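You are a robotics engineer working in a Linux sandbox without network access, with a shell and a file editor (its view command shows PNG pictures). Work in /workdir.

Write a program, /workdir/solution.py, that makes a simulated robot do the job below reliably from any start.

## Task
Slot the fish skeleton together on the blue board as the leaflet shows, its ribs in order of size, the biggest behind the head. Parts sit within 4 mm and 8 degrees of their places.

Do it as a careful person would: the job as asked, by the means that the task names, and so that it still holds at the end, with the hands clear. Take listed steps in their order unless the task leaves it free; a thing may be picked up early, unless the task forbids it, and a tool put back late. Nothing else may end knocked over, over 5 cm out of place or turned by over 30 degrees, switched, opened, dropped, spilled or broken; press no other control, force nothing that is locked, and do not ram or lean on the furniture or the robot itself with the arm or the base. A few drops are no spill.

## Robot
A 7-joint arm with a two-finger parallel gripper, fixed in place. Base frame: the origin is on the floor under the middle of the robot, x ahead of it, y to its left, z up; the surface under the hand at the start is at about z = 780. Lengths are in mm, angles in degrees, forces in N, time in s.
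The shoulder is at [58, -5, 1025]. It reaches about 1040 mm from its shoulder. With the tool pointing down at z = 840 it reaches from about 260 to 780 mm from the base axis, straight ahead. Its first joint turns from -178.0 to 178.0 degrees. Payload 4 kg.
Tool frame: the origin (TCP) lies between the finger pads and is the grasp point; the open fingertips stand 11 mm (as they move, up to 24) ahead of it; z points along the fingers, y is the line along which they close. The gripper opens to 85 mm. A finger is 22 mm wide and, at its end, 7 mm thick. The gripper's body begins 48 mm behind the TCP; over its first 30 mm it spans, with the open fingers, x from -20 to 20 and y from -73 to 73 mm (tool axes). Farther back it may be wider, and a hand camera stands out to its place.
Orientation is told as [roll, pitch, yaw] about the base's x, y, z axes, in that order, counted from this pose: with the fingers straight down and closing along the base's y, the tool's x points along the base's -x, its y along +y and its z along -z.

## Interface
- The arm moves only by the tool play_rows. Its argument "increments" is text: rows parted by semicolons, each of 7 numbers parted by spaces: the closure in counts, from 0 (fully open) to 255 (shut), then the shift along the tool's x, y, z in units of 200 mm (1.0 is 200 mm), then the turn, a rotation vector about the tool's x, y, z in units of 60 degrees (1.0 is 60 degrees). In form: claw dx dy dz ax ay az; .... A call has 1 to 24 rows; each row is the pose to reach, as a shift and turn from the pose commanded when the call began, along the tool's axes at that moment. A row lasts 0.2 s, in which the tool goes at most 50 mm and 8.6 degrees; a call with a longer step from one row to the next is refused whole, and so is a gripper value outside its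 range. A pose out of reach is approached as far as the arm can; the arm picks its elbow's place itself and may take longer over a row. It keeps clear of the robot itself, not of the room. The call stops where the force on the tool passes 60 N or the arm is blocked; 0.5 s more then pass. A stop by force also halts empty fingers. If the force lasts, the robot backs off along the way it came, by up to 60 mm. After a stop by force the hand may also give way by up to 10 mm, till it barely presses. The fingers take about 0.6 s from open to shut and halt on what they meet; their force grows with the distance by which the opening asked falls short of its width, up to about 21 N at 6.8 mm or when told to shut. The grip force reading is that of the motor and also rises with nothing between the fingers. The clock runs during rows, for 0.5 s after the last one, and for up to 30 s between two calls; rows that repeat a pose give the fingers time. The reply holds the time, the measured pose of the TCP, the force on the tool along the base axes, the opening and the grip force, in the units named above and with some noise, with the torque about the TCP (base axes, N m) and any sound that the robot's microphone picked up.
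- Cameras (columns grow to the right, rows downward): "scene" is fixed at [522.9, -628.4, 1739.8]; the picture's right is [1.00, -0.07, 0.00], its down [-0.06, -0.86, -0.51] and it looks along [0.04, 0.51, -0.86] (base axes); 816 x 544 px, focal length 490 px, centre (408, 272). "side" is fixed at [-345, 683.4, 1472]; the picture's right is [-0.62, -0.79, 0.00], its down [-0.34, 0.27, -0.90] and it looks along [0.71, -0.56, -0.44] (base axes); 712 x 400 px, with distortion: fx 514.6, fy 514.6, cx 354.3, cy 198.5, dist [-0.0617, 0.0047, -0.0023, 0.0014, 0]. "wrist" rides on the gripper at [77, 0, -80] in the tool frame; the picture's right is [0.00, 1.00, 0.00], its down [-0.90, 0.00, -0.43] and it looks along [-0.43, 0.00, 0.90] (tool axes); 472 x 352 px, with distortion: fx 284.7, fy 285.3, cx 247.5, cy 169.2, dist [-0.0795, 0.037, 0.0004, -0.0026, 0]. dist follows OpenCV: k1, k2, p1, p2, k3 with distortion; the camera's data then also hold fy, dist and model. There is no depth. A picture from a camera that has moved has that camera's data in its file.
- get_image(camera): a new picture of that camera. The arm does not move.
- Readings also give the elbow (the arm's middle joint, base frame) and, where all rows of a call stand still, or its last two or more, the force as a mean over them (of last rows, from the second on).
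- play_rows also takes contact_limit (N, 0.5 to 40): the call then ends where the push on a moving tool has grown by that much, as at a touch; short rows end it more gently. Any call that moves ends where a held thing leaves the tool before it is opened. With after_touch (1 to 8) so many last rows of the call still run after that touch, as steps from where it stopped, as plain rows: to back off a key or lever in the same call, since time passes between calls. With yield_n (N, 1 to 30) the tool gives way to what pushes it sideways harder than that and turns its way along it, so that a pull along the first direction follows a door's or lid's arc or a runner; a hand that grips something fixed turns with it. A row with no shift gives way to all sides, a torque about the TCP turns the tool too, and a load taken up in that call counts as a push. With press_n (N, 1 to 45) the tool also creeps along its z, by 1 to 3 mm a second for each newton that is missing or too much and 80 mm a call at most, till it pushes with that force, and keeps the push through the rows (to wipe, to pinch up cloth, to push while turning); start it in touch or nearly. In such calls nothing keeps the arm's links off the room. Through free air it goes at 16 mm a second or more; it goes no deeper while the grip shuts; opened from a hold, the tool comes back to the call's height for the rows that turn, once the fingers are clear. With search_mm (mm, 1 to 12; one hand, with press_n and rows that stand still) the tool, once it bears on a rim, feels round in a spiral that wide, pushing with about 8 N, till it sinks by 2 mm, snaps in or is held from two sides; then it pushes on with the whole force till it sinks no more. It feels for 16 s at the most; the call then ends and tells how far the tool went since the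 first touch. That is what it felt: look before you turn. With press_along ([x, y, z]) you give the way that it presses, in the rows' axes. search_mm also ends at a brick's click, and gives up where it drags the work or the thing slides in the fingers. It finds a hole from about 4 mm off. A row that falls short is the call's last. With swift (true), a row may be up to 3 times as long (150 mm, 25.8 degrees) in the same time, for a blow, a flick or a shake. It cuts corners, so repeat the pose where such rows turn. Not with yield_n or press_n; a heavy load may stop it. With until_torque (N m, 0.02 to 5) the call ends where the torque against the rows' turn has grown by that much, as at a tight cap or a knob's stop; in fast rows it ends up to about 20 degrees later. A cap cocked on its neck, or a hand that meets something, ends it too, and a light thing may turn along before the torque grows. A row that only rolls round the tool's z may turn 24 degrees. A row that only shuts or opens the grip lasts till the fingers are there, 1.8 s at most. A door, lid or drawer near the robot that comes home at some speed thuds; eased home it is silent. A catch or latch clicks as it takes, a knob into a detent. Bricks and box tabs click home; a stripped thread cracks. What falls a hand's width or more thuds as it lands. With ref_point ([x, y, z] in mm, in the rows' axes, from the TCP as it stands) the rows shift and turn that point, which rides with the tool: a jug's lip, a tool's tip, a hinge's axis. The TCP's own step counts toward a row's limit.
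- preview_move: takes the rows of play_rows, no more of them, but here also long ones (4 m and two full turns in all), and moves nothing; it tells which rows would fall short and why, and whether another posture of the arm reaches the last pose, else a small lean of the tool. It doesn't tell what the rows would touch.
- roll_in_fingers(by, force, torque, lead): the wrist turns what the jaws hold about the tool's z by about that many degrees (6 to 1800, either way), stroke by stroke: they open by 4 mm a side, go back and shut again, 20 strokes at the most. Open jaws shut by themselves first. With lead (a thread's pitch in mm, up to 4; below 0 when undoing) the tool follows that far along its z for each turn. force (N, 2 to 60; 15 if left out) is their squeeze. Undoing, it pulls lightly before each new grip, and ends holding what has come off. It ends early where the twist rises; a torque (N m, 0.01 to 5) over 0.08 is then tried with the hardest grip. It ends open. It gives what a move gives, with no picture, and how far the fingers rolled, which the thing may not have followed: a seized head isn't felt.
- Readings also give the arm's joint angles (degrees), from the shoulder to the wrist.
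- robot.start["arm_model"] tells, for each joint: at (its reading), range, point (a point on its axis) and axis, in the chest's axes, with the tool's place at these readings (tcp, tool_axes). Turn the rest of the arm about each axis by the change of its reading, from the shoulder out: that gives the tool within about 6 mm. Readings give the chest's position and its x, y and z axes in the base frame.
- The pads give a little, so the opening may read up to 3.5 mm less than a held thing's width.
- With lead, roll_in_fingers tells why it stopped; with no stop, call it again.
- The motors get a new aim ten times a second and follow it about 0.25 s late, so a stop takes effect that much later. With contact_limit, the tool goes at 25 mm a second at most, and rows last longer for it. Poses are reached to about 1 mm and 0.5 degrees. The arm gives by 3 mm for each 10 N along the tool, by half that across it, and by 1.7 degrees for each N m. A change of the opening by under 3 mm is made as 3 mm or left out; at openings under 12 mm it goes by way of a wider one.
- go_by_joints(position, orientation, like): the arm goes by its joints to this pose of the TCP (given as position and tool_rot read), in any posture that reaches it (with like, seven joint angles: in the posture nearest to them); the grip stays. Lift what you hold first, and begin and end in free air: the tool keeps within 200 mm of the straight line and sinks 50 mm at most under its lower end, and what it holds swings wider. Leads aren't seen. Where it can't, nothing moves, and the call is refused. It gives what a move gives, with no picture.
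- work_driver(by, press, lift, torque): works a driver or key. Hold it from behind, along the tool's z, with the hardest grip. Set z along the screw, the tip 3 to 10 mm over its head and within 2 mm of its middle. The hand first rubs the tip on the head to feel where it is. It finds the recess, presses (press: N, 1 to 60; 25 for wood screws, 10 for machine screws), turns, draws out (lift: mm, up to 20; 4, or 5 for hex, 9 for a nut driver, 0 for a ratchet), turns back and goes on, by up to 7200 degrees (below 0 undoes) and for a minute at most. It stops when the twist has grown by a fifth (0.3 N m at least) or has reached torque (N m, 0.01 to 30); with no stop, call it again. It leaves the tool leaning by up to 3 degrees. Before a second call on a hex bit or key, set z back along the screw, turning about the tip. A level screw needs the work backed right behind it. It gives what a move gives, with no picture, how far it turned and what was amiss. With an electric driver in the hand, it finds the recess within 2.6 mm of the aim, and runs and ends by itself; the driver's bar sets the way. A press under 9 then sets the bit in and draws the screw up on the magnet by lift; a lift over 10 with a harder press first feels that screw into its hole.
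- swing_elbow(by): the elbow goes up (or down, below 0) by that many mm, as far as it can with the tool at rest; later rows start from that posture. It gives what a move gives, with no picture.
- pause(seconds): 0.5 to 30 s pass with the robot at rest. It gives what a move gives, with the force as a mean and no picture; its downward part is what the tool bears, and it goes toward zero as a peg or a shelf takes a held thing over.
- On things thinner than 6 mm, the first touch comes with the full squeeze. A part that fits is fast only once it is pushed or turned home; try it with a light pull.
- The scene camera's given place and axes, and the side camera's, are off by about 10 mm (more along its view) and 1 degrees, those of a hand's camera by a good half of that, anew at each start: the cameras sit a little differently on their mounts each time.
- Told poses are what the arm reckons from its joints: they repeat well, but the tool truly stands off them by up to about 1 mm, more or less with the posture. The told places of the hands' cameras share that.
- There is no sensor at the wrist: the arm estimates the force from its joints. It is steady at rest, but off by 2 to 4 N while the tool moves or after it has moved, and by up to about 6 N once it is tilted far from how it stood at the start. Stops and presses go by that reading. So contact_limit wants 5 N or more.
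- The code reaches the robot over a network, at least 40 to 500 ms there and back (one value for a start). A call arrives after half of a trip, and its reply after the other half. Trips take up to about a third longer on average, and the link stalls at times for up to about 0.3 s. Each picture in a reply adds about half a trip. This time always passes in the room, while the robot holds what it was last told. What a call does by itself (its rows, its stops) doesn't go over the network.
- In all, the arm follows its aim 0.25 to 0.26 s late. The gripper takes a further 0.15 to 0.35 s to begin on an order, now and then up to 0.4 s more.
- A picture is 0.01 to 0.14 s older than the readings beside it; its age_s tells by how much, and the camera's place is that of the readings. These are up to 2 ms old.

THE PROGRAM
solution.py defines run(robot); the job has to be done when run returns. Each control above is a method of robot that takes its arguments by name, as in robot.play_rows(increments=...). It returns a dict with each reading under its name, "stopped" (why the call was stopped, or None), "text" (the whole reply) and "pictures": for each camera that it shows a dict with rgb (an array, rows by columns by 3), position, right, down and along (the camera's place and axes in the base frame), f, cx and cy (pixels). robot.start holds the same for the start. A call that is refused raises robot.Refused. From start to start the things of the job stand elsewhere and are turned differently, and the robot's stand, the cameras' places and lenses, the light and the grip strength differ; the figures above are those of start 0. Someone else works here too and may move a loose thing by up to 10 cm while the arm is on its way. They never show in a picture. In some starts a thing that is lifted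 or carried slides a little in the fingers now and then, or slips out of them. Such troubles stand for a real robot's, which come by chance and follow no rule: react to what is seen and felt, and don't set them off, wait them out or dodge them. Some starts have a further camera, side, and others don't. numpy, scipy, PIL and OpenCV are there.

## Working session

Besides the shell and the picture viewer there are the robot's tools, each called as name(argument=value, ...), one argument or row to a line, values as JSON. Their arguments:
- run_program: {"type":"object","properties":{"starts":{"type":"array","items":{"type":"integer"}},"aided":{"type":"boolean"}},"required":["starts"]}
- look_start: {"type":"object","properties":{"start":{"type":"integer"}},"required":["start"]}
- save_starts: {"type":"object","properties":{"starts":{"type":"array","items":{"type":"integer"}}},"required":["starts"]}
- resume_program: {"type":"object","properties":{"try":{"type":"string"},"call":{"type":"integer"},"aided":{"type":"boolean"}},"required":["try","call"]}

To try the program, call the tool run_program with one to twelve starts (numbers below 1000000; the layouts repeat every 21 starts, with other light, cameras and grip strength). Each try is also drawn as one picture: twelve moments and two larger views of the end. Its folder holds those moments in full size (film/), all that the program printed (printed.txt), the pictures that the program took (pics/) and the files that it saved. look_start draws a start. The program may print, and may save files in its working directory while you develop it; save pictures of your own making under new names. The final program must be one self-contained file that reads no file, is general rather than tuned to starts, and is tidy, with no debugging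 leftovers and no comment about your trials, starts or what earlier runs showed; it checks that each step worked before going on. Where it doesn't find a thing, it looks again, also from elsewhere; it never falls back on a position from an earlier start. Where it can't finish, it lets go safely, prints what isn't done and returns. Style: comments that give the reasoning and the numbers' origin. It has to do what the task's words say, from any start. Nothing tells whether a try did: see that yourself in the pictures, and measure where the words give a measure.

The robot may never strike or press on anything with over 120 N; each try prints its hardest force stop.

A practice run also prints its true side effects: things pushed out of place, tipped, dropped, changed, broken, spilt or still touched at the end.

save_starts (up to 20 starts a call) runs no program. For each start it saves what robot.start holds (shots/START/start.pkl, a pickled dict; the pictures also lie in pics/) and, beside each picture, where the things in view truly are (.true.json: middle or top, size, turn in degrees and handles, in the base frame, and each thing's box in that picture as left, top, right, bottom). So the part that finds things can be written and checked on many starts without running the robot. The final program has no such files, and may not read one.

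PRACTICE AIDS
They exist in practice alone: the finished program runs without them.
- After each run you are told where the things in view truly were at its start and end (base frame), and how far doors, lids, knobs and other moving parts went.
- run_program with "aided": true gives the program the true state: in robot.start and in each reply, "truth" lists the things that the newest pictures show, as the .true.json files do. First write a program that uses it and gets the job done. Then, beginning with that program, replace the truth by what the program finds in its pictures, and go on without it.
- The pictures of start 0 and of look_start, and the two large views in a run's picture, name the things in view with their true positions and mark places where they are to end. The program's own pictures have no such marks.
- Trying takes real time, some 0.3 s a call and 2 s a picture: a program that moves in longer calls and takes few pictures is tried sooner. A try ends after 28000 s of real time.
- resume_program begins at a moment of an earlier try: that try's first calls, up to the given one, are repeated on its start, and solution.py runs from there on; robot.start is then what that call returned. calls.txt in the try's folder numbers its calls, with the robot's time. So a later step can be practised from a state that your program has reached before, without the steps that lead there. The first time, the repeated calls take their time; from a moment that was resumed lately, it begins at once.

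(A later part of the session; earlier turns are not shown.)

```bash
cd /workdir && for s in 238 214 226; do echo "=== $s"; grep -vE "follow |seen |not found|TEXT|PART |still there" runs/031_start$s/notes.txt | cut -c1-165 | awk '/INJECTED/{f=1} f' | head -52; done
```

```text
=== 238
   [152] INJECTED ['backbone', 'travel', 0.4]
   [152] TRUTH LEFT fish backbone at [714.  25. 797.] yaw -91.0 tilt 75 [780.0, 813.0]
   [152] TRUTH MOVED forked prop [ 630. -158.  830.] -90.0 -> [ 625. -158.  831.] -90.0 tilt 6
   [152] TRUTH MOVED blue display board [632.   0. 789.] -90.0 -> [630.   0. 789.] -90.0 tilt 0
[152 312s] TROUBLE it slipped out of the fingers
[175 361s] FOUND prop [ 624.95 -155.3   829.67] [ 625.27 -156.03  829.4 ] [-0.11  0.    0.99] [-0.01 -1.    0.  ] 0.87 (0.87, 0.87, 0.87, 0.78)
[186 397s] FOUND backbone [713.93  33.82 799.11] [713.88  26.31 796.27] [-0.97  0.01  0.25] [ 0.25 -0.    0.97] 0.78 (0.78, 0.57, 0.78, 0.56, 0.45, 0.28)
[189 413s] grip prop faces [-0.07  0.   -1.  ] [-1.    0.    0.07] 0.00 (5.41, 8.00, board)
[194 427s] gripped 6.10 6.00 (-0.60, 1.00, 1.20)
   [195] TRUTH MOVED fish backbone [714.  25. 797.] -91.0 -> [714.  24. 807.] -91.0 tilt 74
   [195] TRUTH HELD forked prop [-2.24  0.82 35.76] at [ 625. -157.  856.] yaw -90.0 tilt 6
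   [195] TRUTH MOVED plywood seaweed [578. -74. 821.] 90.0 -> [578. -73. 839.] 90.0 tilt 4
   [195] TRUTH MOVED forked prop [632. 158. 830.] -90.0 -> [632. 160. 831.] -90.0 tilt 4
   [195] TRUTH MOVED plywood seaweed [683.  75. 821.] 90.0 -> [683.  76. 829.] 90.0 tilt 4
   [195] TRUTH MOVED blue display board [630.   0. 789.] -90.0 -> [630.  -1. 802.] -90.0 tilt 4
   [196] TRUTH MOVED fish backbone [714.  24. 807.] -91.0 -> [744.  24. 783.] -89.0 tilt 90
   [196] TRUTH LEFT forked prop at [ 628. -162.  962.] yaw -90.0 tilt 6 [917.0, 1007.0]
   [196] TRUTH MOVED plywood seaweed [578. -73. 839.] 90.0 -> [ 581. -127.  834.] 87.0 tilt 3
   [196] TRUTH MOVED forked prop [632. 160. 831.] -90.0 -> [645. 103. 831.] -93.0 tilt 3
   [196] TRUTH MOVED plywood seaweed [683.  76. 829.] 90.0 -> [693.  18. 826.] 87.0 tilt 3
   [196] TRUTH MOVED blue display board [630.  -1. 802.] -90.0 -> [637. -56. 798.] -93.0 tilt 3
   [198] TRUTH MOVED forked prop [ 628. -162.  962.] -90.0 -> [ 692.   -4. 1000.] -89.0 tilt 7
   [200] TRUTH HELD forked prop [-6.82  1.63 66.69] at [ 650.    0. 1129.] yaw -90.0 tilt 14
   [208] TRUTH LEFT forked prop at [ 685. -266.  811.] yaw -93.0 tilt 78 [783.0, 840.0]
[208 450s] TROUBLE it slipped out of the fingers
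   [209] TRUTH MOVED forked prop [ 685. -266.  811.] -93.0 -> [ 694. -272.  793.] -112.0 tilt 93
[227 480s] TROUBLE the board isn't to be seen
[246 510s] TROUBLE the board isn't to be seen
[265 540s] TROUBLE the board isn't to be seen
[284 570s] TROUBLE the board isn't to be seen
[303 600s] TROUBLE the board isn't to be seen
[322 630s] TROUBLE the board isn't to be seen
[341 660s] TROUBLE the board isn't to be seen
[360 690s] TROUBLE the board isn't to be seen
[379 720s] TROUBLE the board isn't to be seen
[398 750s] TROUBLE the board isn't to be seen
[417 779s] TROUBLE the board isn't to be seen
[436 809s] TROUBLE the board isn't to be seen
[455 839s] TROUBLE the board isn't to be seen
[474 869s] TROUBLE the board isn't to be seen
[493 899s] TROUBLE the board isn't to be seen
[512 929s] TROUBLE the board isn't to be seen
[531 958s] TROUBLE the board isn't to be seen
[550 988s] TROUBLE the board isn't to be seen
[569 1017s] TROUBLE the board isn't to be seen
[588 1047s] TROUBLE the board isn't to be seen
[607 1076s] TROUBLE the board isn't to be seen
[626 1106s] TROUBLE the board isn't to be seen
[645 1136s] TROUBLE the board isn't to be seen
[664 1166s] TROUBLE the board isn't to be seen
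[683 1195s] TROUBLE the board isn't to be seen
[702 1225s] TROUBLE the board isn't to be seen
=== 214
   [132] INJECTED ['backbone', 'travel', 0.5]
   [132] TRUTH LEFT fish backbone at [646. -10. 801.] yaw -95.0 tilt 88 [795.0, 807.0]
[132 278s] TROUBLE it slipped out of the fingers
[151 308s] TROUBLE the board isn't to be seen
[170 338s] TROUBLE the board isn't to be seen
[189 368s] TROUBLE the board isn't to be seen
[208 398s] TROUBLE the board isn't to be seen
[227 427s] TROUBLE the board isn't to be seen
[246 457s] TROUBLE the board isn't to be seen
[265 487s] TROUBLE the board isn't to be seen
[284 516s] TROUBLE the board isn't to be seen
[303 546s] TROUBLE the board isn't to be seen
[322 576s] TROUBLE the board isn't to be seen
[341 606s] TROUBLE the board isn't to be seen
[360 635s] TROUBLE the board isn't to be seen
[379 665s] TROUBLE the board isn't to be seen
[398 695s] TROUBLE the board isn't to be seen
[417 724s] TROUBLE the board isn't to be seen
[436 754s] TROUBLE the board isn't to be seen
[455 784s] TROUBLE the board isn't to be seen
[474 813s] TROUBLE the board isn't to be seen
[493 842s] TROUBLE the board isn't to be seen
[512 872s] TROUBLE the board isn't to be seen
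[531 902s] TROUBLE the board isn't to be seen
[550 932s] TROUBLE the board isn't to be seen
[569 961s] TROUBLE the board isn't to be seen
[588 991s] TROUBLE the board isn't to be seen
[607 1020s] TROUBLE the board isn't to be seen
[626 1050s] TROUBLE the board isn't to be seen
[645 1079s] TROUBLE the board isn't to be seen
[664 1109s] TROUBLE the board isn't to be seen
[683 1138s] TROUBLE the board isn't to be seen
[702 1168s] TROUBLE the board isn't to be seen
[721 1198s] TROUBLE the board isn't to be seen
[740 1227s] TROUBLE the board isn't to be seen
[759 1256s] TROUBLE the board isn't to be seen
[778 1286s] TROUBLE the board isn't to be seen
[797 1315s] TROUBLE the board isn't to be seen
[816 1345s] TROUBLE the board isn't to be seen
[835 1375s] TROUBLE the board isn't to be seen
[854 1404s] TROUBLE the board isn't to be seen
[873 1434s] TROUBLE the board isn't to be seen
[892 1463s] TROUBLE the board isn't to be seen
[894 1465s] NOT DONE (backbone, rib 1, rib 2, rib 3, rib 4, rib 5, rib 6, rib 7, rib 8, rib 9)
real time 1676 s, cpu 256 s
=== 226
   [460] INJECTED ['backbone', 'travel', 0.35]
   [460] TRUTH LEFT fish backbone at [ 850. -155.  797.] yaw -98.0 tilt 101 [780.0, 814.0]
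[460 1095s] TROUBLE it slipped out of the fingers
[478 1131s] FOUND backbone [ 848.41 -146.13  799.69] [ 849.99 -156.74  796.61] [ 0.97 -0.14 -0.18] [-0.17  0.05 -0.98] 0.97 (0.97, 0.68, 0.30, 0.69, 0.47, 0.24)
[478 1131s] no drag 0
[481 1146s] no drag 0
[483 1150s] no drag 0
[485 1152s] no drag 0
[489 1158s] NOT DONE (backbone, rib 1, rib 2, rib 3, rib 4, rib 5, rib 6, rib 7, rib 8, rib 9)
real time 1406 s, cpu 72 s
```

```bash
cd /workdir && grep -n "def " src/55_scene.py | cut -c1-120; sed -n '/def follow/,/def identify/p' src/55_scene.py | head -110; grep -A26 "INJECTED" runs/031_start214/notes.txt | cut -c1-160
```

```text
10:    def __init__(self, robot, arm):
20:    def lost(self):
23:    def standing_parts(self, but=None):
26:    def bodies(self, but=()):
29:    def final_seats(self, part):
42:    def is_placed(self, part):
45:    def is_due(self, part):
52:    def top(self):
57:    def lowest(self, tools, opening=0):
64:    def rise(self, margin=20):
69:    def go(self, goal, opening=None, stay_up=False):
84:    def snap(self):
91:    def viewpoint(self, target, distance, turn=0.0, lean=0.0, slant=0.0):
105:    def look(self, *where, **how):
109:    def look_around(self, target, distance):
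126:    def facing(self, base):
130:    def whole_view(self, base, turn=0.0):
137:    def track(self, base, view, doubt, place, others, axes=(0, 1, 5), bare=False):
151:    def follow(self, base, view, doubt=10, bare=False):
162:    def find_again(self, base):
179:    def survey(self):
194:    def calibrate(self):
206:    def identify(self, candidates, place, view):
217:    def read_ribs(self, places):
238:    def explore(self):
252:    def refine(self, part, place, views, reach, doubt=(3, 3, 3, 4, 4, 4)):
258:    def is_seen(self, part, views):
265:    def inspect(self, base, parts):
279:    def review(self, spot):
281:        def is_near(thing):
293:    def floor(self, points):
298:    def lying(self, plate, place):
303:    def at_rest(self, part, place, quality):
319:    def settle(self, part, place):
330:    def seek(self):
344:    def fits(self, part, clues, spot):
352:    def pick_out(self, views, aim, close):
    def follow(self, base, view, doubt=10, bare=False):
        """Corrects the base's pose from a view; tells whether it lies about where it lay."""
        # Looking along the board or the strip, the camera doesn't see how far along them it is.
        lengthwise = base not in self.blocks and abs(base.place[:3, 0] @ view.camera[:3, 0]) < 0.5
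        place, quality = self.track(base, view, doubt, base.place, self.bodies([base, *base.parts]),
                                    (1, 5) if lengthwise else (0, 1, 5), bare)
        note("follow", base.name, (inverse(base.place) @ place)[:2, 3], wrap(yaw_of(place) - yaw_of(base.place)), quality)
        if quality >= GOOD_FIT:
            base.place = place
        return quality >= GOOD_FIT

    def find_again(self, base):
        """Looks at the base, and for it from further up and from either side if it has been moved."""
        old, views = base.place, []
        for side in (None, 0, 20, -20):
            if side is not None:
                views.append(self.look(apply(flat(yaw=side), old[:3, 3]), 500, lean=20))
                rough = min(rough_places(views, base, 3), key=lambda m: length(m[:2, 3] - old[:2, 3]), default=old)
                if length(rough[:2, 3] - old[:2, 3]) > 180:
                    continue
                base.place = rough @ flat(yaw=180 * (abs(wrap(yaw_of(rough) - yaw_of(old))) > 90))
            view = self.whole_view(base)
            # Its parts may have fallen out, so its own edges are tried as well.
            if self.follow(base, view, 20) or self.follow(base, view, 20, bare=True):
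                return view
            base.place = old
        raise Trouble("the %s isn't to be seen" % base.name)

    def survey(self):
        """Sweeps the table until all four bases have been seen; returns the blocks' rough places."""
        views = []
        for azimuth in (0, 36, -36, -72, 72, 108, -108):
            views.append(self.look(self.arm.ahead(azimuth, 580, BASE_Z), 500, lean=20))
            if len(views) >= 3:
                boards = rough_places(views, self.board, 1)
                strips = rough_places(views, self.strip, 1)
                blocks = rough_places(views, self.blocks[0], 2)
                if len(boards + strips + blocks) == 4:
                    self.board.place, self.strip.place = boards[0], strips[0]
                    self.table.plate = table_plate(views)
                    return blocks
        raise Trouble("the board, the strip and two blocks weren't all found")

    def calibrate(self):
        facing = self.facing(self.board)
        views = [self.look(apply(self.board.place, (x, 0, 0)), distance, facing + turn, lean)
                 for x, distance, turn, lean in ((-140, 260, -120, 0), (140, 260, -120, 0), (140, 250, 0, 0),
                                                 (0, 340, 0, 22), (-140, 250, 0, 0), (-140, 260, 120, 0),
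                                                 (140, 260, 120, 0))]
        mount, place, quality = calibrate(views, self.board.place)
        note("calibrated", mount[:3, 3], turn_of(mount), place[:3, 3], yaw_of(place), quality)
        if quality < 0.6:
            raise Trouble("the board's edges didn't fit in all views")
        self.mount, self.board.place = mount, place

    def identify(self, candidates, place, view):
   [132] INJECTED ['backbone', 'travel', 0.5]
   [132] TRUTH LEFT fish backbone at [646. -10. 801.] yaw -95.0 tilt 88 [795.0, 807.0]
   [132] TEXT ['heard: thud']
[132 278s] TROUBLE it slipped out of the fingers
[137 285s] follow board [0.07 0.1 ] -0.04 0.41
[139 288s] follow board [-0.68  0.26] 0.07 0.43
[139 288s] follow board [-0.68  0.26] 0.07 0.43
[143 294s] follow board [ 1.94 -1.77] -0.06 0.41
[143 294s] follow board [ 1.94 -1.77] -0.06 0.41
[147 301s] follow board [ 1.75 -1.72] -0.08 0.41
[147 301s] follow board [ 1.75 -1.72] -0.08 0.41
[151 308s] follow board [ 1.81 -1.38] -0.07 0.43
[151 308s] follow board [ 1.81 -1.38] -0.07 0.43
[151 308s] TROUBLE the board isn't to be seen
[156 315s] follow board [0.18 0.11] -0.05 0.40
[158 318s] follow board [-0.37  0.57] 0.05 0.43
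[158 318s] follow board [-0.37  0.57] 0.05 0.43
[162 324s] follow board [ 1.84 -1.88] -0.04 0.44
[162 324s] follow board [ 1.84 -1.88] -0.04 0.44
[166 331s] follow board [ 1.93 -1.73] -0.06 0.46
[166 331s] follow board [ 1.93 -1.73] -0.06 0.46
[170 338s] follow board [1.83 3.58] -0.13 0.44
[170 338s] follow board [1.83 3.58] -0.13 0.44
[170 338s] TROUBLE the board isn't to be seen
[175 345s] follow board [-0.11 -0.01] -0.07 0.43
[177 348s] follow board [-0.85  0.23] 0.03 0.43
[177 348s] follow board [-0.85  0.23] 0.03 0.43
```

```bash
cd /workdir && grep -vE "follow |seen |not found|TEXT|still there" runs/031_start226/notes.txt | cut -c1-165 | head -90 | tail -78; ls runs/031_start214/pics | sed -n '30,50p'
```

```text
[37 88s] rib margins [233.  53. 262. 102.  97. 291.  61. 163. 134.]
[37 88s] PART prop
[37 88s] grip prop faces [ 0.03 -0.   -1.  ] [1.   0.   0.03] 0.00 (3.25, 8.00, board)
[43 103s] gripped 6.00 6.00 (1.80, 1.50, 1.70)
   [44] TRUTH HELD forked prop [-1.34 -1.25 38.57] at [703. 313. 854.] yaw -79.0 tilt 0
[51 119s] entered 0.00 6.78 (1.80, 2.80, 0.60) False
[52 121s] pushed -0.12 (-1.50, 3.20, 4.90) False
   [53] TRUTH LEFT forked prop at [632.  58. 830.] yaw -90.0 tilt 0 [785.0, 874.0]
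[56 127s] PART prop
[56 127s] grip prop faces [ 0. -0. -1.] [1. 0. 0.] 0.00 (2.09, 8.00, board)
[62 139s] gripped 6.00 6.00 (3.00, 1.80, 2.00)
   [63] TRUTH HELD forked prop [ 0.75 -0.89 37.7 ] at [ 600. -416.  855.] yaw -109.0 tilt 0
[70 155s] entered 0.00 6.28 (1.70, 1.90, 2.80) False
[71 156s] pushed 0.08 (1.00, 2.60, 5.30) False
   [72] TRUTH LEFT forked prop at [ 632. -258.  830.] yaw -90.0 tilt 0 [785.0, 874.0]
[75 162s] PART seaweed
[75 162s] grip seaweed faces [ 0.  0. -1.] [-1.  0.  0.] 0.00 (4.30, 8.00, board)
[82 180s] gripped 6.00 6.00 (1.70, 1.90, 3.20)
   [83] TRUTH HELD plywood seaweed [ 1.22 -0.62 29.5 ] at [720. 230. 847.] yaw -80.0 tilt 0
[92 204s] entered 0.00 6.38 (-0.60, 1.30, 0.80) False
[93 206s] pushed -0.22 (-0.80, 1.90, 4.70) False
   [94] TRUTH LEFT plywood seaweed at [ 580. -176.  821.] yaw 90.0 tilt 0 [785.0, 857.0]
[97 212s] PART seaweed
[97 212s] grip seaweed faces [ 0. -0. -1.] [1. 0. 0.] 0.00 (6.38, 7.48, board)
[103 227s] gripped 6.00 6.00 (3.00, 0.30, 3.20)
   [104] TRUTH HELD plywood seaweed [-0.33 -0.57 29.8 ] at [ 571. -496.  846.] yaw -109.0 tilt 0
   [105] TRUTH MOVED plywood seaweed [ 580. -176.  821.] 90.0 -> [ 631. -126.  801.] -32.0 tilt 90
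[105 233s] TROUBLE it slipped out of the fingers
   [106] TRUTH MOVED plywood seaweed [ 631. -126.  801.] -32.0 -> [ 580. -176.  821.] 90.0 tilt 0
   [106] TRUTH MOVED plywood seaweed [ 580. -176.  821.] 90.0 -> [ 631. -126.  801.] -32.0 tilt 90
   [107] TRUTH MOVED plywood seaweed [ 631. -126.  801.] -32.0 -> [ 580. -176.  821.] 90.0 tilt 0
   [107] TRUTH MOVED plywood seaweed [ 580. -176.  821.] 90.0 -> [ 631. -126.  801.] -32.0 tilt 90
   [108] TRUTH MOVED plywood seaweed [ 631. -126.  801.] -32.0 -> [ 580. -176.  821.] 90.0 tilt 0
   [108] TRUTH MOVED plywood seaweed [ 580. -176.  821.] 90.0 -> [ 631. -126.  801.] -32.0 tilt 90
   [109] TRUTH MOVED plywood seaweed [ 631. -126.  801.] -32.0 -> [ 580. -176.  821.] 90.0 tilt 0
   [109] TRUTH MOVED plywood seaweed [ 580. -176.  821.] 90.0 -> [ 631. -126.  801.] -32.0 tilt 90
   [110] TRUTH MOVED plywood seaweed [ 631. -126.  801.] -32.0 -> [ 580. -176.  821.] 90.0 tilt 0
   [110] TRUTH MOVED plywood seaweed [ 580. -176.  821.] 90.0 -> [ 631. -126.  801.] -32.0 tilt 90
   [111] TRUTH MOVED plywood seaweed [ 631. -126.  801.] -32.0 -> [ 580. -176.  821.] 90.0 tilt 0
   [111] TRUTH MOVED plywood seaweed [ 580. -176.  821.] 90.0 -> [ 631. -126.  801.] -32.0 tilt 90
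   [112] TRUTH MOVED plywood seaweed [ 631. -126.  801.] -32.0 -> [ 580. -176.  821.] 90.0 tilt 0
   [112] TRUTH MOVED plywood seaweed [ 580. -176.  821.] 90.0 -> [ 631. -126.  801.] -32.0 tilt 90
   [113] TRUTH MOVED plywood seaweed [ 631. -126.  801.] -32.0 -> [ 580. -176.  821.] 90.0 tilt 0
   [113] TRUTH MOVED plywood seaweed [ 580. -176.  821.] 90.0 -> [ 631. -126.  801.] -32.0 tilt 90
   [114] TRUTH MOVED plywood seaweed [ 631. -126.  801.] -32.0 -> [ 580. -176.  821.] 90.0 tilt 0
   [114] TRUTH MOVED plywood seaweed [ 580. -176.  821.] 90.0 -> [ 631. -126.  801.] -32.0 tilt 90
   [115] TRUTH MOVED plywood seaweed [ 631. -126.  801.] -32.0 -> [ 580. -176.  821.] 90.0 tilt 0
   [115] TRUTH MOVED plywood seaweed [ 580. -176.  821.] 90.0 -> [ 631. -126.  801.] -32.0 tilt 90
   [116] TRUTH MOVED plywood seaweed [ 631. -126.  801.] -32.0 -> [ 580. -176.  821.] 90.0 tilt 0
   [116] TRUTH MOVED plywood seaweed [ 580. -176.  821.] 90.0 -> [ 631. -126.  801.] -32.0 tilt 90
   [117] TRUTH MOVED plywood seaweed [ 631. -126.  801.] -32.0 -> [ 580. -176.  821.] 90.0 tilt 0
   [117] TRUTH MOVED plywood seaweed [ 580. -176.  821.] 90.0 -> [ 631. -126.  801.] -32.0 tilt 90
   [118] TRUTH MOVED plywood seaweed [ 631. -126.  801.] -32.0 -> [ 580. -176.  821.] 90.0 tilt 0
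   [118] TRUTH MOVED plywood seaweed [ 580. -176.  821.] 90.0 -> [ 631. -126.  801.] -32.0 tilt 90
   [119] TRUTH MOVED plywood seaweed [ 631. -126.  801.] -32.0 -> [ 580. -176.  821.] 90.0 tilt 0
   [119] TRUTH MOVED plywood seaweed [ 580. -176.  821.] 90.0 -> [ 631. -126.  801.] -32.0 tilt 90
   [120] TRUTH MOVED plywood seaweed [ 631. -126.  801.] -32.0 -> [ 580. -176.  821.] 90.0 tilt 0
   [120] TRUTH MOVED plywood seaweed [ 580. -176.  821.] 90.0 -> [ 631. -126.  801.] -32.0 tilt 90
   [121] TRUTH MOVED plywood seaweed [ 631. -126.  801.] -32.0 -> [ 580. -176.  821.] 90.0 tilt 0
   [121] TRUTH MOVED plywood seaweed [ 580. -176.  821.] 90.0 -> [ 631. -126.  801.] -32.0 tilt 90
   [122] TRUTH MOVED plywood seaweed [ 631. -126.  801.] -32.0 -> [ 580. -176.  821.] 90.0 tilt 0
   [122] TRUTH MOVED plywood seaweed [ 580. -176.  821.] 90.0 -> [ 631. -126.  801.] -32.0 tilt 90
   [123] TRUTH MOVED plywood seaweed [ 631. -126.  801.] -32.0 -> [ 580. -176.  821.] 90.0 tilt 0
   [123] TRUTH MOVED plywood seaweed [ 580. -176.  821.] 90.0 -> [ 631. -126.  801.] -32.0 tilt 90
[123 268s] FOUND seaweed [ 633.78 -122.38  804.57] [ 630.43 -127.8   800.74] [-0.53 -0.85 -0.  ] [ 0.01 -0.01 -1.  ] 0.96 (0.96, 0.96, 0.95, 0.96, 0.96, 0.96)
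[123 268s] grip seaweed edges [ 0.  1. -0.] [0. 0. 1.] 0 (84.25, 3.48, None)
   [124] TRUTH MOVED plywood seaweed [ 631. -126.  801.] -32.0 -> [ 580. -176.  821.] 90.0 tilt 0
   [124] TRUTH MOVED plywood seaweed [ 580. -176.  821.] 90.0 -> [ 631. -126.  801.] -32.0 tilt 90
   [125] TRUTH MOVED plywood seaweed [ 631. -126.  801.] -32.0 -> [ 580. -176.  821.] 90.0 tilt 0
   [125] TRUTH MOVED plywood seaweed [ 580. -176.  821.] 90.0 -> [ 631. -126.  801.] -32.0 tilt 90
   [126] TRUTH MOVED plywood seaweed [ 631. -126.  801.] -32.0 -> [ 580. -176.  821.] 90.0 tilt 0
   [126] TRUTH MOVED plywood seaweed [ 580. -176.  821.] 90.0 -> [ 631. -126.  801.] -32.0 tilt 90
   [127] TRUTH LEFT plywood seaweed at [ 580. -176.  821.] yaw 90.0 tilt 0 [785.0, 857.0]
[129 296s] bed True True 0.20
[131 299s] gripped 48.00 48.00 (-0.30, 2.50, 3.10)
   [132] TRUTH HELD plywood seaweed [-15.85   0.64  19.13] at [ 631. -126.  826.] yaw -32.0 tilt 90
[132 301s] lay down [ 496.44 -163.29  801.7 ] [ 0.  0. -1.]
   [137] TRUTH LEFT plywood seaweed at [ 500. -148.  783.] yaw -14.0 tilt 90 [780.0, 786.0]
036_wrist.png
039_wrist.json
039_wrist.png
041_wrist.json
041_wrist.png
044_wrist.json
044_wrist.png
046_wrist.json
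046_wrist.png
049_wrist.json
049_wrist.png
052_wrist.json
052_wrist.png
061_wrist.json
061_wrist.png
065_wrist.json
065_wrist.png
075_wrist.json
075_wrist.png
077_wrist.json
077_wrist.png
```

```bash
cd /workdir && grep -vE "follow |seen |not found|TEXT|still there|TRUTH MOVED" runs/031_start226/notes.txt | cut -c1-150 | awk '/^\[132 /{f=1} f' | head -90; sed -n '126,150p;252,345p' src/55_scene.py; grep -n "GOOD_FIT" src/*.py
```

```text
[132 301s] lay down [ 496.44 -163.29  801.7 ] [ 0.  0. -1.]
   [137] TRUTH LEFT plywood seaweed at [ 500. -148.  783.] yaw -14.0 tilt 90 [780.0, 786.0]
[149 342s] FOUND seaweed [ 500.31 -148.91  782.54] [-0.25 -0.97  0.  ] [-0. -0. -1.] 0.97
[149 342s] grip seaweed edges [ 0.    0.74 -0.67] [0.   0.67 0.74] 0 (59.89, 3.40, block of 4 ribs)
[155 365s] bed True True 0.12
[157 368s] gripped 0.00 48.00 (-1.60, 2.30, 5.00)
[158 370s] TROUBLE the fingers didn't get the seaweed
[175 404s] FOUND seaweed [425.8  -85.62 788.23] [424.88 -89.38 782.79] [-0.24 -0.97  0.01] [0.01 0.   1.  ] 0.92 (0.92, 0.38, 0.08, 0.92, 0.42)
[175 404s] grip seaweed edges [ 0.   -0.74 -0.67] [ 0.   -0.67  0.74] 0 (56.88, 3.40, block of 4 ribs)
[181 432s] bed True True 0.32
[183 434s] gripped 47.50 48.00 (-1.30, 3.50, 1.20)
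   [184] TRUTH HELD plywood seaweed [-1.2   0.07 28.93] at [425. -89. 808.] yaw -13.0 tilt 90
[192 457s] entered 0.00 13.28 (2.90, -0.70, 0.50) True
[194 462s] gauged 0.28
[196 466s] entered 0 13.00 (1.90, 1.30, 0.50) True
[198 470s] entered 0.70 13.00 (2.00, 0.90, 1.40) True
[200 473s] entered -0.70 12.80 (3.70, 3.20, 0.50) True
[202 477s] entered 1.40 12.80 (2.50, 0.40, 0.00) True
[204 480s] entered -1.40 12.60 (1.00, 1.40, 0.80) True
[206 484s] entered 0.30 12.60 (2.00, 0.30, 0.50) True
[208 488s] entered -0.30 12.50 (1.60, 0.40, 1.20) True
[210 491s] entered 2.10 12.60 (2.20, 0.40, -0.40) True
[212 495s] entered -2.10 12.30 (3.30, 1.00, 1.80) True
[213 496s] TROUBLE the seaweed didn't go home
[214 498s] lay down [ 415.25 -366.89  804.1 ] [ 0.33  0.58 -0.74]
   [219] TRUTH LEFT plywood seaweed at [ 425. -350.  783.] yaw -30.0 tilt 90 [780.0, 786.0]
[231 542s] FOUND seaweed [ 424.93 -351.01  782.45] [-0.5  -0.87  0.  ] [0. 0. 1.] 0.97
[231 542s] grip seaweed edges [ 0.   -0.74 -0.67] [ 0.   -0.67  0.74] 0 (58.47, 3.40, block of 4 ribs)
[237 566s] bed True True 0.22
[239 569s] gripped 47.50 48.00 (-0.60, 1.60, 3.20)
   [240] TRUTH HELD plywood seaweed [-1.78  0.03 29.94] at [ 425. -350.  808.] yaw -30.0 tilt 90
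[247 590s] entered 0.00 13.26 (2.90, 1.60, 1.10) True
[249 596s] gauged 0.26
[251 599s] entered 0 12.70 (4.60, 2.60, 3.10) True
[253 603s] entered 0.70 12.60 (4.50, 0.60, 1.90) True
[255 606s] entered -0.70 12.70 (4.40, 0.30, 2.00) True
[257 610s] entered 1.40 12.60 (3.40, 1.00, 1.20) True
   [258] TRUTH IN HAND plywood seaweed [-1.78  0.03 29.94] -> [-1.88  0.37 27.45] yaw -19.0 tilt 3
[259 613s] entered -1.40 12.40 (3.20, 0.40, 2.90) True
[261 617s] entered 0.30 12.30 (4.40, 1.60, 1.70) True
[263 620s] entered -0.30 12.00 (2.10, 1.50, 1.60) True
[265 624s] entered 2.10 12.30 (2.20, 0.80, 0.60) True
[267 628s] entered -2.10 11.80 (3.60, 2.90, 1.40) True
[268 629s] TROUBLE the seaweed didn't go home
[269 631s] lay down [ 454.81 -255.41  804.  ] [ 0.65  0.17 -0.74]
   [274] TRUTH LEFT plywood seaweed at [ 474. -249.  783.] yaw -75.0 tilt 90 [780.0, 786.0]
[286 674s] FOUND seaweed [ 474.13 -250.21  782.58] [-0.96 -0.26  0.  ] [0.   0.01 1.  ] 0.97
[286 674s] grip seaweed edges [ 0.   -0.74 -0.67] [ 0.   -0.67  0.74] 0 (57.23, 3.40, block of 4 ribs)
[293 699s] bed True True 0.32
[295 702s] gripped 47.50 48.00 (0.30, 0.60, 1.80)
   [296] TRUTH HELD plywood seaweed [-1.54  0.9  29.55] at [ 474. -249.  808.] yaw -74.0 tilt 90
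[303 723s] entered 0.00 13.24 (3.20, -0.10, 2.00) True
[305 729s] gauged -0.06
[307 733s] entered 0 13.10 (3.10, 2.00, -0.40) True
[309 736s] entered 0.70 12.90 (4.50, 1.60, 0.60) True
[311 740s] entered -0.70 13.00 (4.90, 0.80, 0.90) True
   [313] TRUTH IN HAND plywood seaweed [-1.54  0.9  29.55] -> [-2.29  0.29 27.29] yaw -19.0 tilt 4
[313 744s] entered 1.40 12.70 (4.90, 1.40, -0.40) True
[315 747s] entered -1.40 12.50 (3.50, 0.50, 0.50) True
[317 751s] entered 0.30 12.20 (2.80, 0.40, 0.90) True
[319 755s] entered -0.30 12.50 (3.60, -0.20, -0.10) True
[321 758s] entered 2.10 12.00 (3.30, 1.80, 0.30) True
[323 762s] entered -2.10 11.80 (4.00, 1.00, -2.10) True
[324 764s] TROUBLE the seaweed didn't go home
[325 765s] lay down [ 400.  -354.8  804.1] [-0.   -0.67 -0.74]
   [327] TRUTH IN HAND plywood seaweed [-2.29  0.29 27.29] -> [ 2.11  0.43 24.27] yaw -180.0 tilt 101
   [331] TRUTH LEFT plywood seaweed at [ 401. -370.  783.] yaw -180.0 tilt 90 [780.0, 786.0]
[344 820s] FOUND seaweed [ 400.29 -370.84  782.48] [-0.  1. -0.] [-0.  0.  1.] 0.97
[344 820s] grip seaweed edges [ 0.   -0.74 -0.67] [ 0.   -0.67  0.74] 0 (59.78, 3.40, block of 4 ribs)
[349 836s] bed True True 0.02
[351 840s] gripped 47.50 48.00 (2.80, 2.00, 1.40)
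   [352] TRUTH HELD plywood seaweed [-0.47 -0.18 28.51] at [ 400. -370.  808.] yaw -180.0 tilt 90
[360 864s] entered 0.00 12.36 (2.30, 1.10, 0.00) True
[362 870s] gauged -0.64
[364 874s] entered 0 13.10 (3.10, 1.70, 0.70) True
   [366] TRUTH IN HAND plywood seaweed [-0.47 -0.18 28.51] -> [-1.79  0.4  26.36] yaw -19.0 tilt 4
[366 877s] entered 0.70 12.90 (3.70, 1.00, 1.20) True
[368 881s] entered -0.70 12.70 (1.50, 1.20, 1.90) True
[370 884s] entered 1.40 13.10 (2.80, -0.20, 2.70) True
[372 888s] entered -1.40 12.70 (4.10, -0.30, 2.50) True
[374 892s] entered 0.30 12.90 (4.80, 0.30, 1.00) True
[376 896s] entered -0.30 12.20 (3.20, 0.90, 1.00) True
[378 899s] entered 2.10 12.10 (2.70, 1.40, 2.50) True
[380 903s] entered -2.10 11.70 (2.00, 2.70, 1.70) True
   [381] TRUTH IN HAND plywood seaweed [-1.79  0.4  26.36] -> [-2.15  0.54 23.91] yaw -19.0 tilt 12
[381 904s] TROUBLE the seaweed didn't go home
[382 906s] lay down [ 465.45 -233.46  803.5 ] [ 0.34 -0.58 -0.74]
   [387] TRUTH IN HAND plywood seaweed [-2.15  0.54 23.91] -> [ 0.84  0.82 26.88] yaw -150.0 tilt 90
   [388] TRUTH LEFT plywood seaweed at [ 475. -248.  783.] yaw -150.0 tilt 90 [780.0, 786.0]
[402 963s] FOUND seaweed [ 474.59 -249.23  782.45] [-0.5   0.86 -0.  ] [-0.  0.  1.] 0.97
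    def facing(self, base):
        """The hand's turn at which the base's length runs across the picture."""
        return wrap(2 * (yaw_of(base.place) + 90 - self.arm.azimuth(base.place[:3, 3]))) / 2

    def whole_view(self, base, turn=0.0):
        """A picture of all of the base, slanting so that the faces of its parts show."""
        distance, lean = (400, 48) if base is self.strip else (350, 0) if base is self.board else (280, 0)
        return self.look(base.place[:3, 3] + [0, 0, 30], distance, self.facing(base) + turn, lean)

    # The bases

    def track(self, base, view, doubt, place, others, axes=(0, 1, 5), bare=False):
        """The base's pose in a view, given one that is good to `doubt` mm, and how well it fits."""
        bodies = base.bodies(place)
        # Props and seaweeds lean in the board's slots, and from close by that would mislead.
        loose = [PROP, WEED, SPINE, *RIBS] if bare else [PROP, WEED] if base is self.board else []
        hiding = others + [body for body in bodies if body[0] in loose]
        bodies = [body for body in bodies if body[0] not in loose]
        reach = 1.5 + doubt * view.focal[0] / max(view.camera[2, 3] - BASE_Z, 100)
        doubts = [doubt if axis < 3 else np.degrees(doubt / base.plate.high[0]) / 2 for axis in axes]
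        motion, quality = fit([view], bodies, hiding, place, axes, doubts, reach)
        if doubt > 10 and quality < 0.8:        # from so far off, the first fit may stop short
            return self.track(base, view, 3, motion @ place, others, axes, bare)
        return motion @ place, quality

    def refine(self, part, place, views, reach, doubt=(3, 3, 3, 4, 4, 4)):
        """The part's pose near the given one as the views' edges have it, and how well it fits."""
        motion, quality = fit(views, [(part.plate, place)], self.bodies([part]), place @ pose(part.plate.middle),
                              (0, 2, 1, 3, 4, 5), doubt, reach)
        return motion @ place, quality

    def is_seen(self, part, views):
        """Whether the views show the part where it is thought to be."""
        place, quality = self.refine(part, part.place, views, 2, (1.5, 1, 1, 2, 2, 1.5))
        away, turned = offset(part.plate, place, part.place)
        note("seen", part.name, away, turned, quality)
        return quality >= GOOD_FIT and away < 2.5 and turned < 4

    def inspect(self, base, parts):
        """Looks at the base from several sides till the parts are seen in it; any that isn't is lost."""
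        # From the tail's side first, where the newest rib stands in front.
        side = np.sign(wrap(yaw_of(base.place) - self.arm.azimuth(base.place[:3, 3]) - self.facing(base)))
        parts, views = list(parts), []
        for turn in (0, 25, -25) if base is self.strip else (45, -45, 80):
            view = self.whole_view(base, side * turn)
            views = views + [view] if self.follow(base, view) else [self.find_again(base)]
            parts = [part for part in parts if not self.is_seen(part, views)]
            if not parts:
                break
        for part in parts:
            part.put(None, part.place)

    def review(self, spot):
        """Makes sure again of everything near a spot at which something has gone wrong."""
        def is_near(thing):
            return length(apply(thing.place, thing.plate.border)[:, :2] - spot[:2]).min() < 160

        for part in list(filter(is_near, self.table.parts)):
            part.put(None, part.place)
        for base in filter(is_near, self.bases):
            if base.parts:
                self.inspect(base, base.parts)
            else:
                self.find_again(base)
        self.seek()

    def floor(self, points):
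        """The height of the table or of the base under each point."""
        over = [base.plate.inside(apply(inverse(base.place), points)) for base in self.bases]
        return np.where(np.any(over, 0), BASE_Z, TABLE_Z)

    def lying(self, plate, place):
        """The pose in which a part would lie flat right under the given one."""
        middle = apply(place, plate.middle)
        return raised(levelled(plate, place), self.floor([middle])[0] + PLY / 2 - middle[2])

    def at_rest(self, part, place, quality):
        """A pose from pictures, made to lie on what is under it; None if nothing bears it.

        Pictures give heights to about 1.5 mm.
        """
        lying, border = self.lying(part.plate, place), apply(place, part.plate.border)
        if offset(part.plate, place, lying)[0] < 2.5 and np.ptp(border[:, 2]) < PLY + 4:
            return lying
        # The leaflet stands 740 mm from the shoulder or more, and its pictures fit with up to 0.7.
        far = length(border[:, :2] - self.arm.shoulder[:2]).max() > 740
        if border[:, 2].min() < TABLE_Z - 4 or (far and quality < 0.8):
            return None
        borne = ((border[:, 2] - self.floor(border)).min() < 4
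                 or Obstacles(self.standing_parts(), self.bases).gap([(part.plate, place)], 4) < 4)
        return raised(place, max(TABLE_Z - border[:, 2].min(), 0)) if borne else None

    def settle(self, part, place):
        """Notes a part that has been found: in its seat if it is well within the job's 4 mm and 8 degrees."""
        for seat in self.final_seats(part)[0]:
            away, turned = offset(part.plate, place, self.board.place @ seat)
            if away < 3.2 and turned < 6.5:
                return part.put(self.board, seat)
        # A slot tells the part's turn better than pictures do, and a grip aslant would twist its base.
        base, seat = part.home
        away, turned = offset(part.plate, place, base.place @ seat)
        part.put(*(part.home if away < 6 and turned < 14 else (self.table, place)))

    def seek(self):
        """Looks for the lost parts: where they were last, where they seem to be, then all over the table."""
        last, hints, tried = [(part, part.middle) for part in self.lost], [], []
        ahead = self.arm.azimuth(self.board.place[:3, 3])
        wide = [self.arm.ahead(ahead + aside, 580, TABLE_Z) for aside in range(-70, 71, 35)]
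        wide.sort(key=lambda aim: min((length(aim - middle) for _, middle in last), default=0))
        while self.lost and len(tried) < 14:
            close = [aim for aim in [middle for part, middle in last if part.base is None] + hints
                     if all(length(aim - old) > 25 for old in tried)]
            if not close and not wide:
                break
            tried.append(close[0] if close else wide.pop(0))
            hints += self.pick_out(self.look_around(tried[-1], 320 if close else 480), tried[-1], bool(close))

    def fits(self, part, clues, spot):
        """The poses that a part may have at a spot, each with how well it fits."""
src/55_scene.py:4:GOOD_FIT = 0.5      # true poses fit with 0.63 and more, false ones with 0.36 and less
src/55_scene.py:158:        if quality >= GOOD_FIT:
src/55_scene.py:160:        return quality >= GOOD_FIT
src/55_scene.py:263:        return quality >= GOOD_FIT and away < 2.5 and turned < 4
src/55_scene.py:371:                        resting = self.at_rest(part, place, quality) if quality >= GOOD_FIT else None
src/55_scene.py:376:                        if quality < GOOD_FIT:
```

```bash
cd /workdir && grep -n "def offset" -A14 src/*.py | cut -d- -f3- ; sed -n 29,51p src/55_scene.py; ls runs/031_start226/state_*.pkl runs/031_start238/state_*.pkl; cp runs/031_start226/state_478.pkl states/spine226.pkl; cp runs/031_start238/state_189.pkl states/askew238.pkl
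```

```text
src/50_find.py:296:def offset(plate, place, other):
    """By how many mm and degrees two poses of a part differ; but for the backbone, both faces are alike."""
    flips = (0,) if plate is SPINE else (0, 180)
    return (length(apply(place, plate.middle) - apply(other, plate.middle)),
            min(length(turn_of(inverse(place) @ other @ flat(yaw=flip))) for flip in flips))


def levelled(plate, place):
    """The pose turned about the part's middle so that its faces are level."""
    normal = place[:3, 1] * (1 if place[2, 1] > 0 else -1)
    axis = np.cross(normal, UP)
    return turned_about(apply(place, plate.middle), axis / max(length(axis), 1e-9) * angle_between(normal, UP)) @ place
    def final_seats(self, part):
        """Where the leaflet puts the part on the board, and how deep it slides in there."""
        spine = flat(z=FORK_Z - SLOT_DEPTH - NOTCH_Z)
        if part.plate is SPINE:
            return [spine], PROP.high[1] - FORK_Z + 24      # its belly hangs 24 mm under the notches' tops
        if part.plate in RIBS:
            half = part.plate.high[1] / 2
            seats, depth = [spine @ flat(RIB_X[RIBS.index(part.plate)], 0, SPINE_Z - half, 90)], half + BAR
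        else:
            slots, yaw = (BOARD_SLOTS[:2], 90) if part.plate is PROP else (BOARD_SLOTS[2:], 0)
            seats, depth = [standing(x, y, yaw) for x, y, _ in slots], SLOT_DEPTH
        return [seat @ flat(yaw=flip) for seat in seats for flip in (0, 180)], depth

    def is_placed(self, part):
        return part.base is self.board and any(np.allclose(part.seat, seat) for seat in self.final_seats(part)[0])

    def is_due(self, part):
        """Whether the part is still to be placed, and what is to bear it is in place."""
        bearer = PROP if part.plate is SPINE else SPINE if part.plate in RIBS else None
        return not self.is_placed(part) and all(self.is_placed(p) for p in self.parts if p.plate is bearer)

    # Moving over the things and taking pictures

runs/031_start226/state_104.pkl
runs/031_start226/state_123.pkl
runs/031_start226/state_132.pkl
runs/031_start226/state_149.pkl
runs/031_start226/state_175.pkl
runs/031_start226/state_184.pkl
runs/031_start226/state_214.pkl
runs/031_start226/state_231.pkl
runs/031_start226/state_240.pkl
runs/031_start226/state_269.pkl
runs/031_start226/state_286.pkl
runs/031_start226/state_296.pkl
runs/031_start226/state_325.pkl
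runs/031_start226/state_344.pkl
runs/031_start226/state_352.pkl
runs/031_start226/state_382.pkl
runs/031_start226/state_402.pkl
runs/031_start226/state_410.pkl
runs/031_start226/state_430.pkl
runs/031_start226/state_44.pkl
runs/031_start226/state_459.pkl
runs/031_start226/state_478.pkl
runs/031_start226/state_481.pkl
runs/031_start226/state_483.pkl
runs/031_start226/state_485.pkl
runs/031_start226/state_63.pkl
runs/031_start226/state_83.pkl
runs/031_start238/state_128.pkl
runs/031_start238/state_151.pkl
runs/031_start238/state_189.pkl
runs/031_start238/state_195.pkl
runs/031_start238/state_44.pkl
runs/031_start238/state_67.pkl
runs/031_start238/state_88.pkl
```

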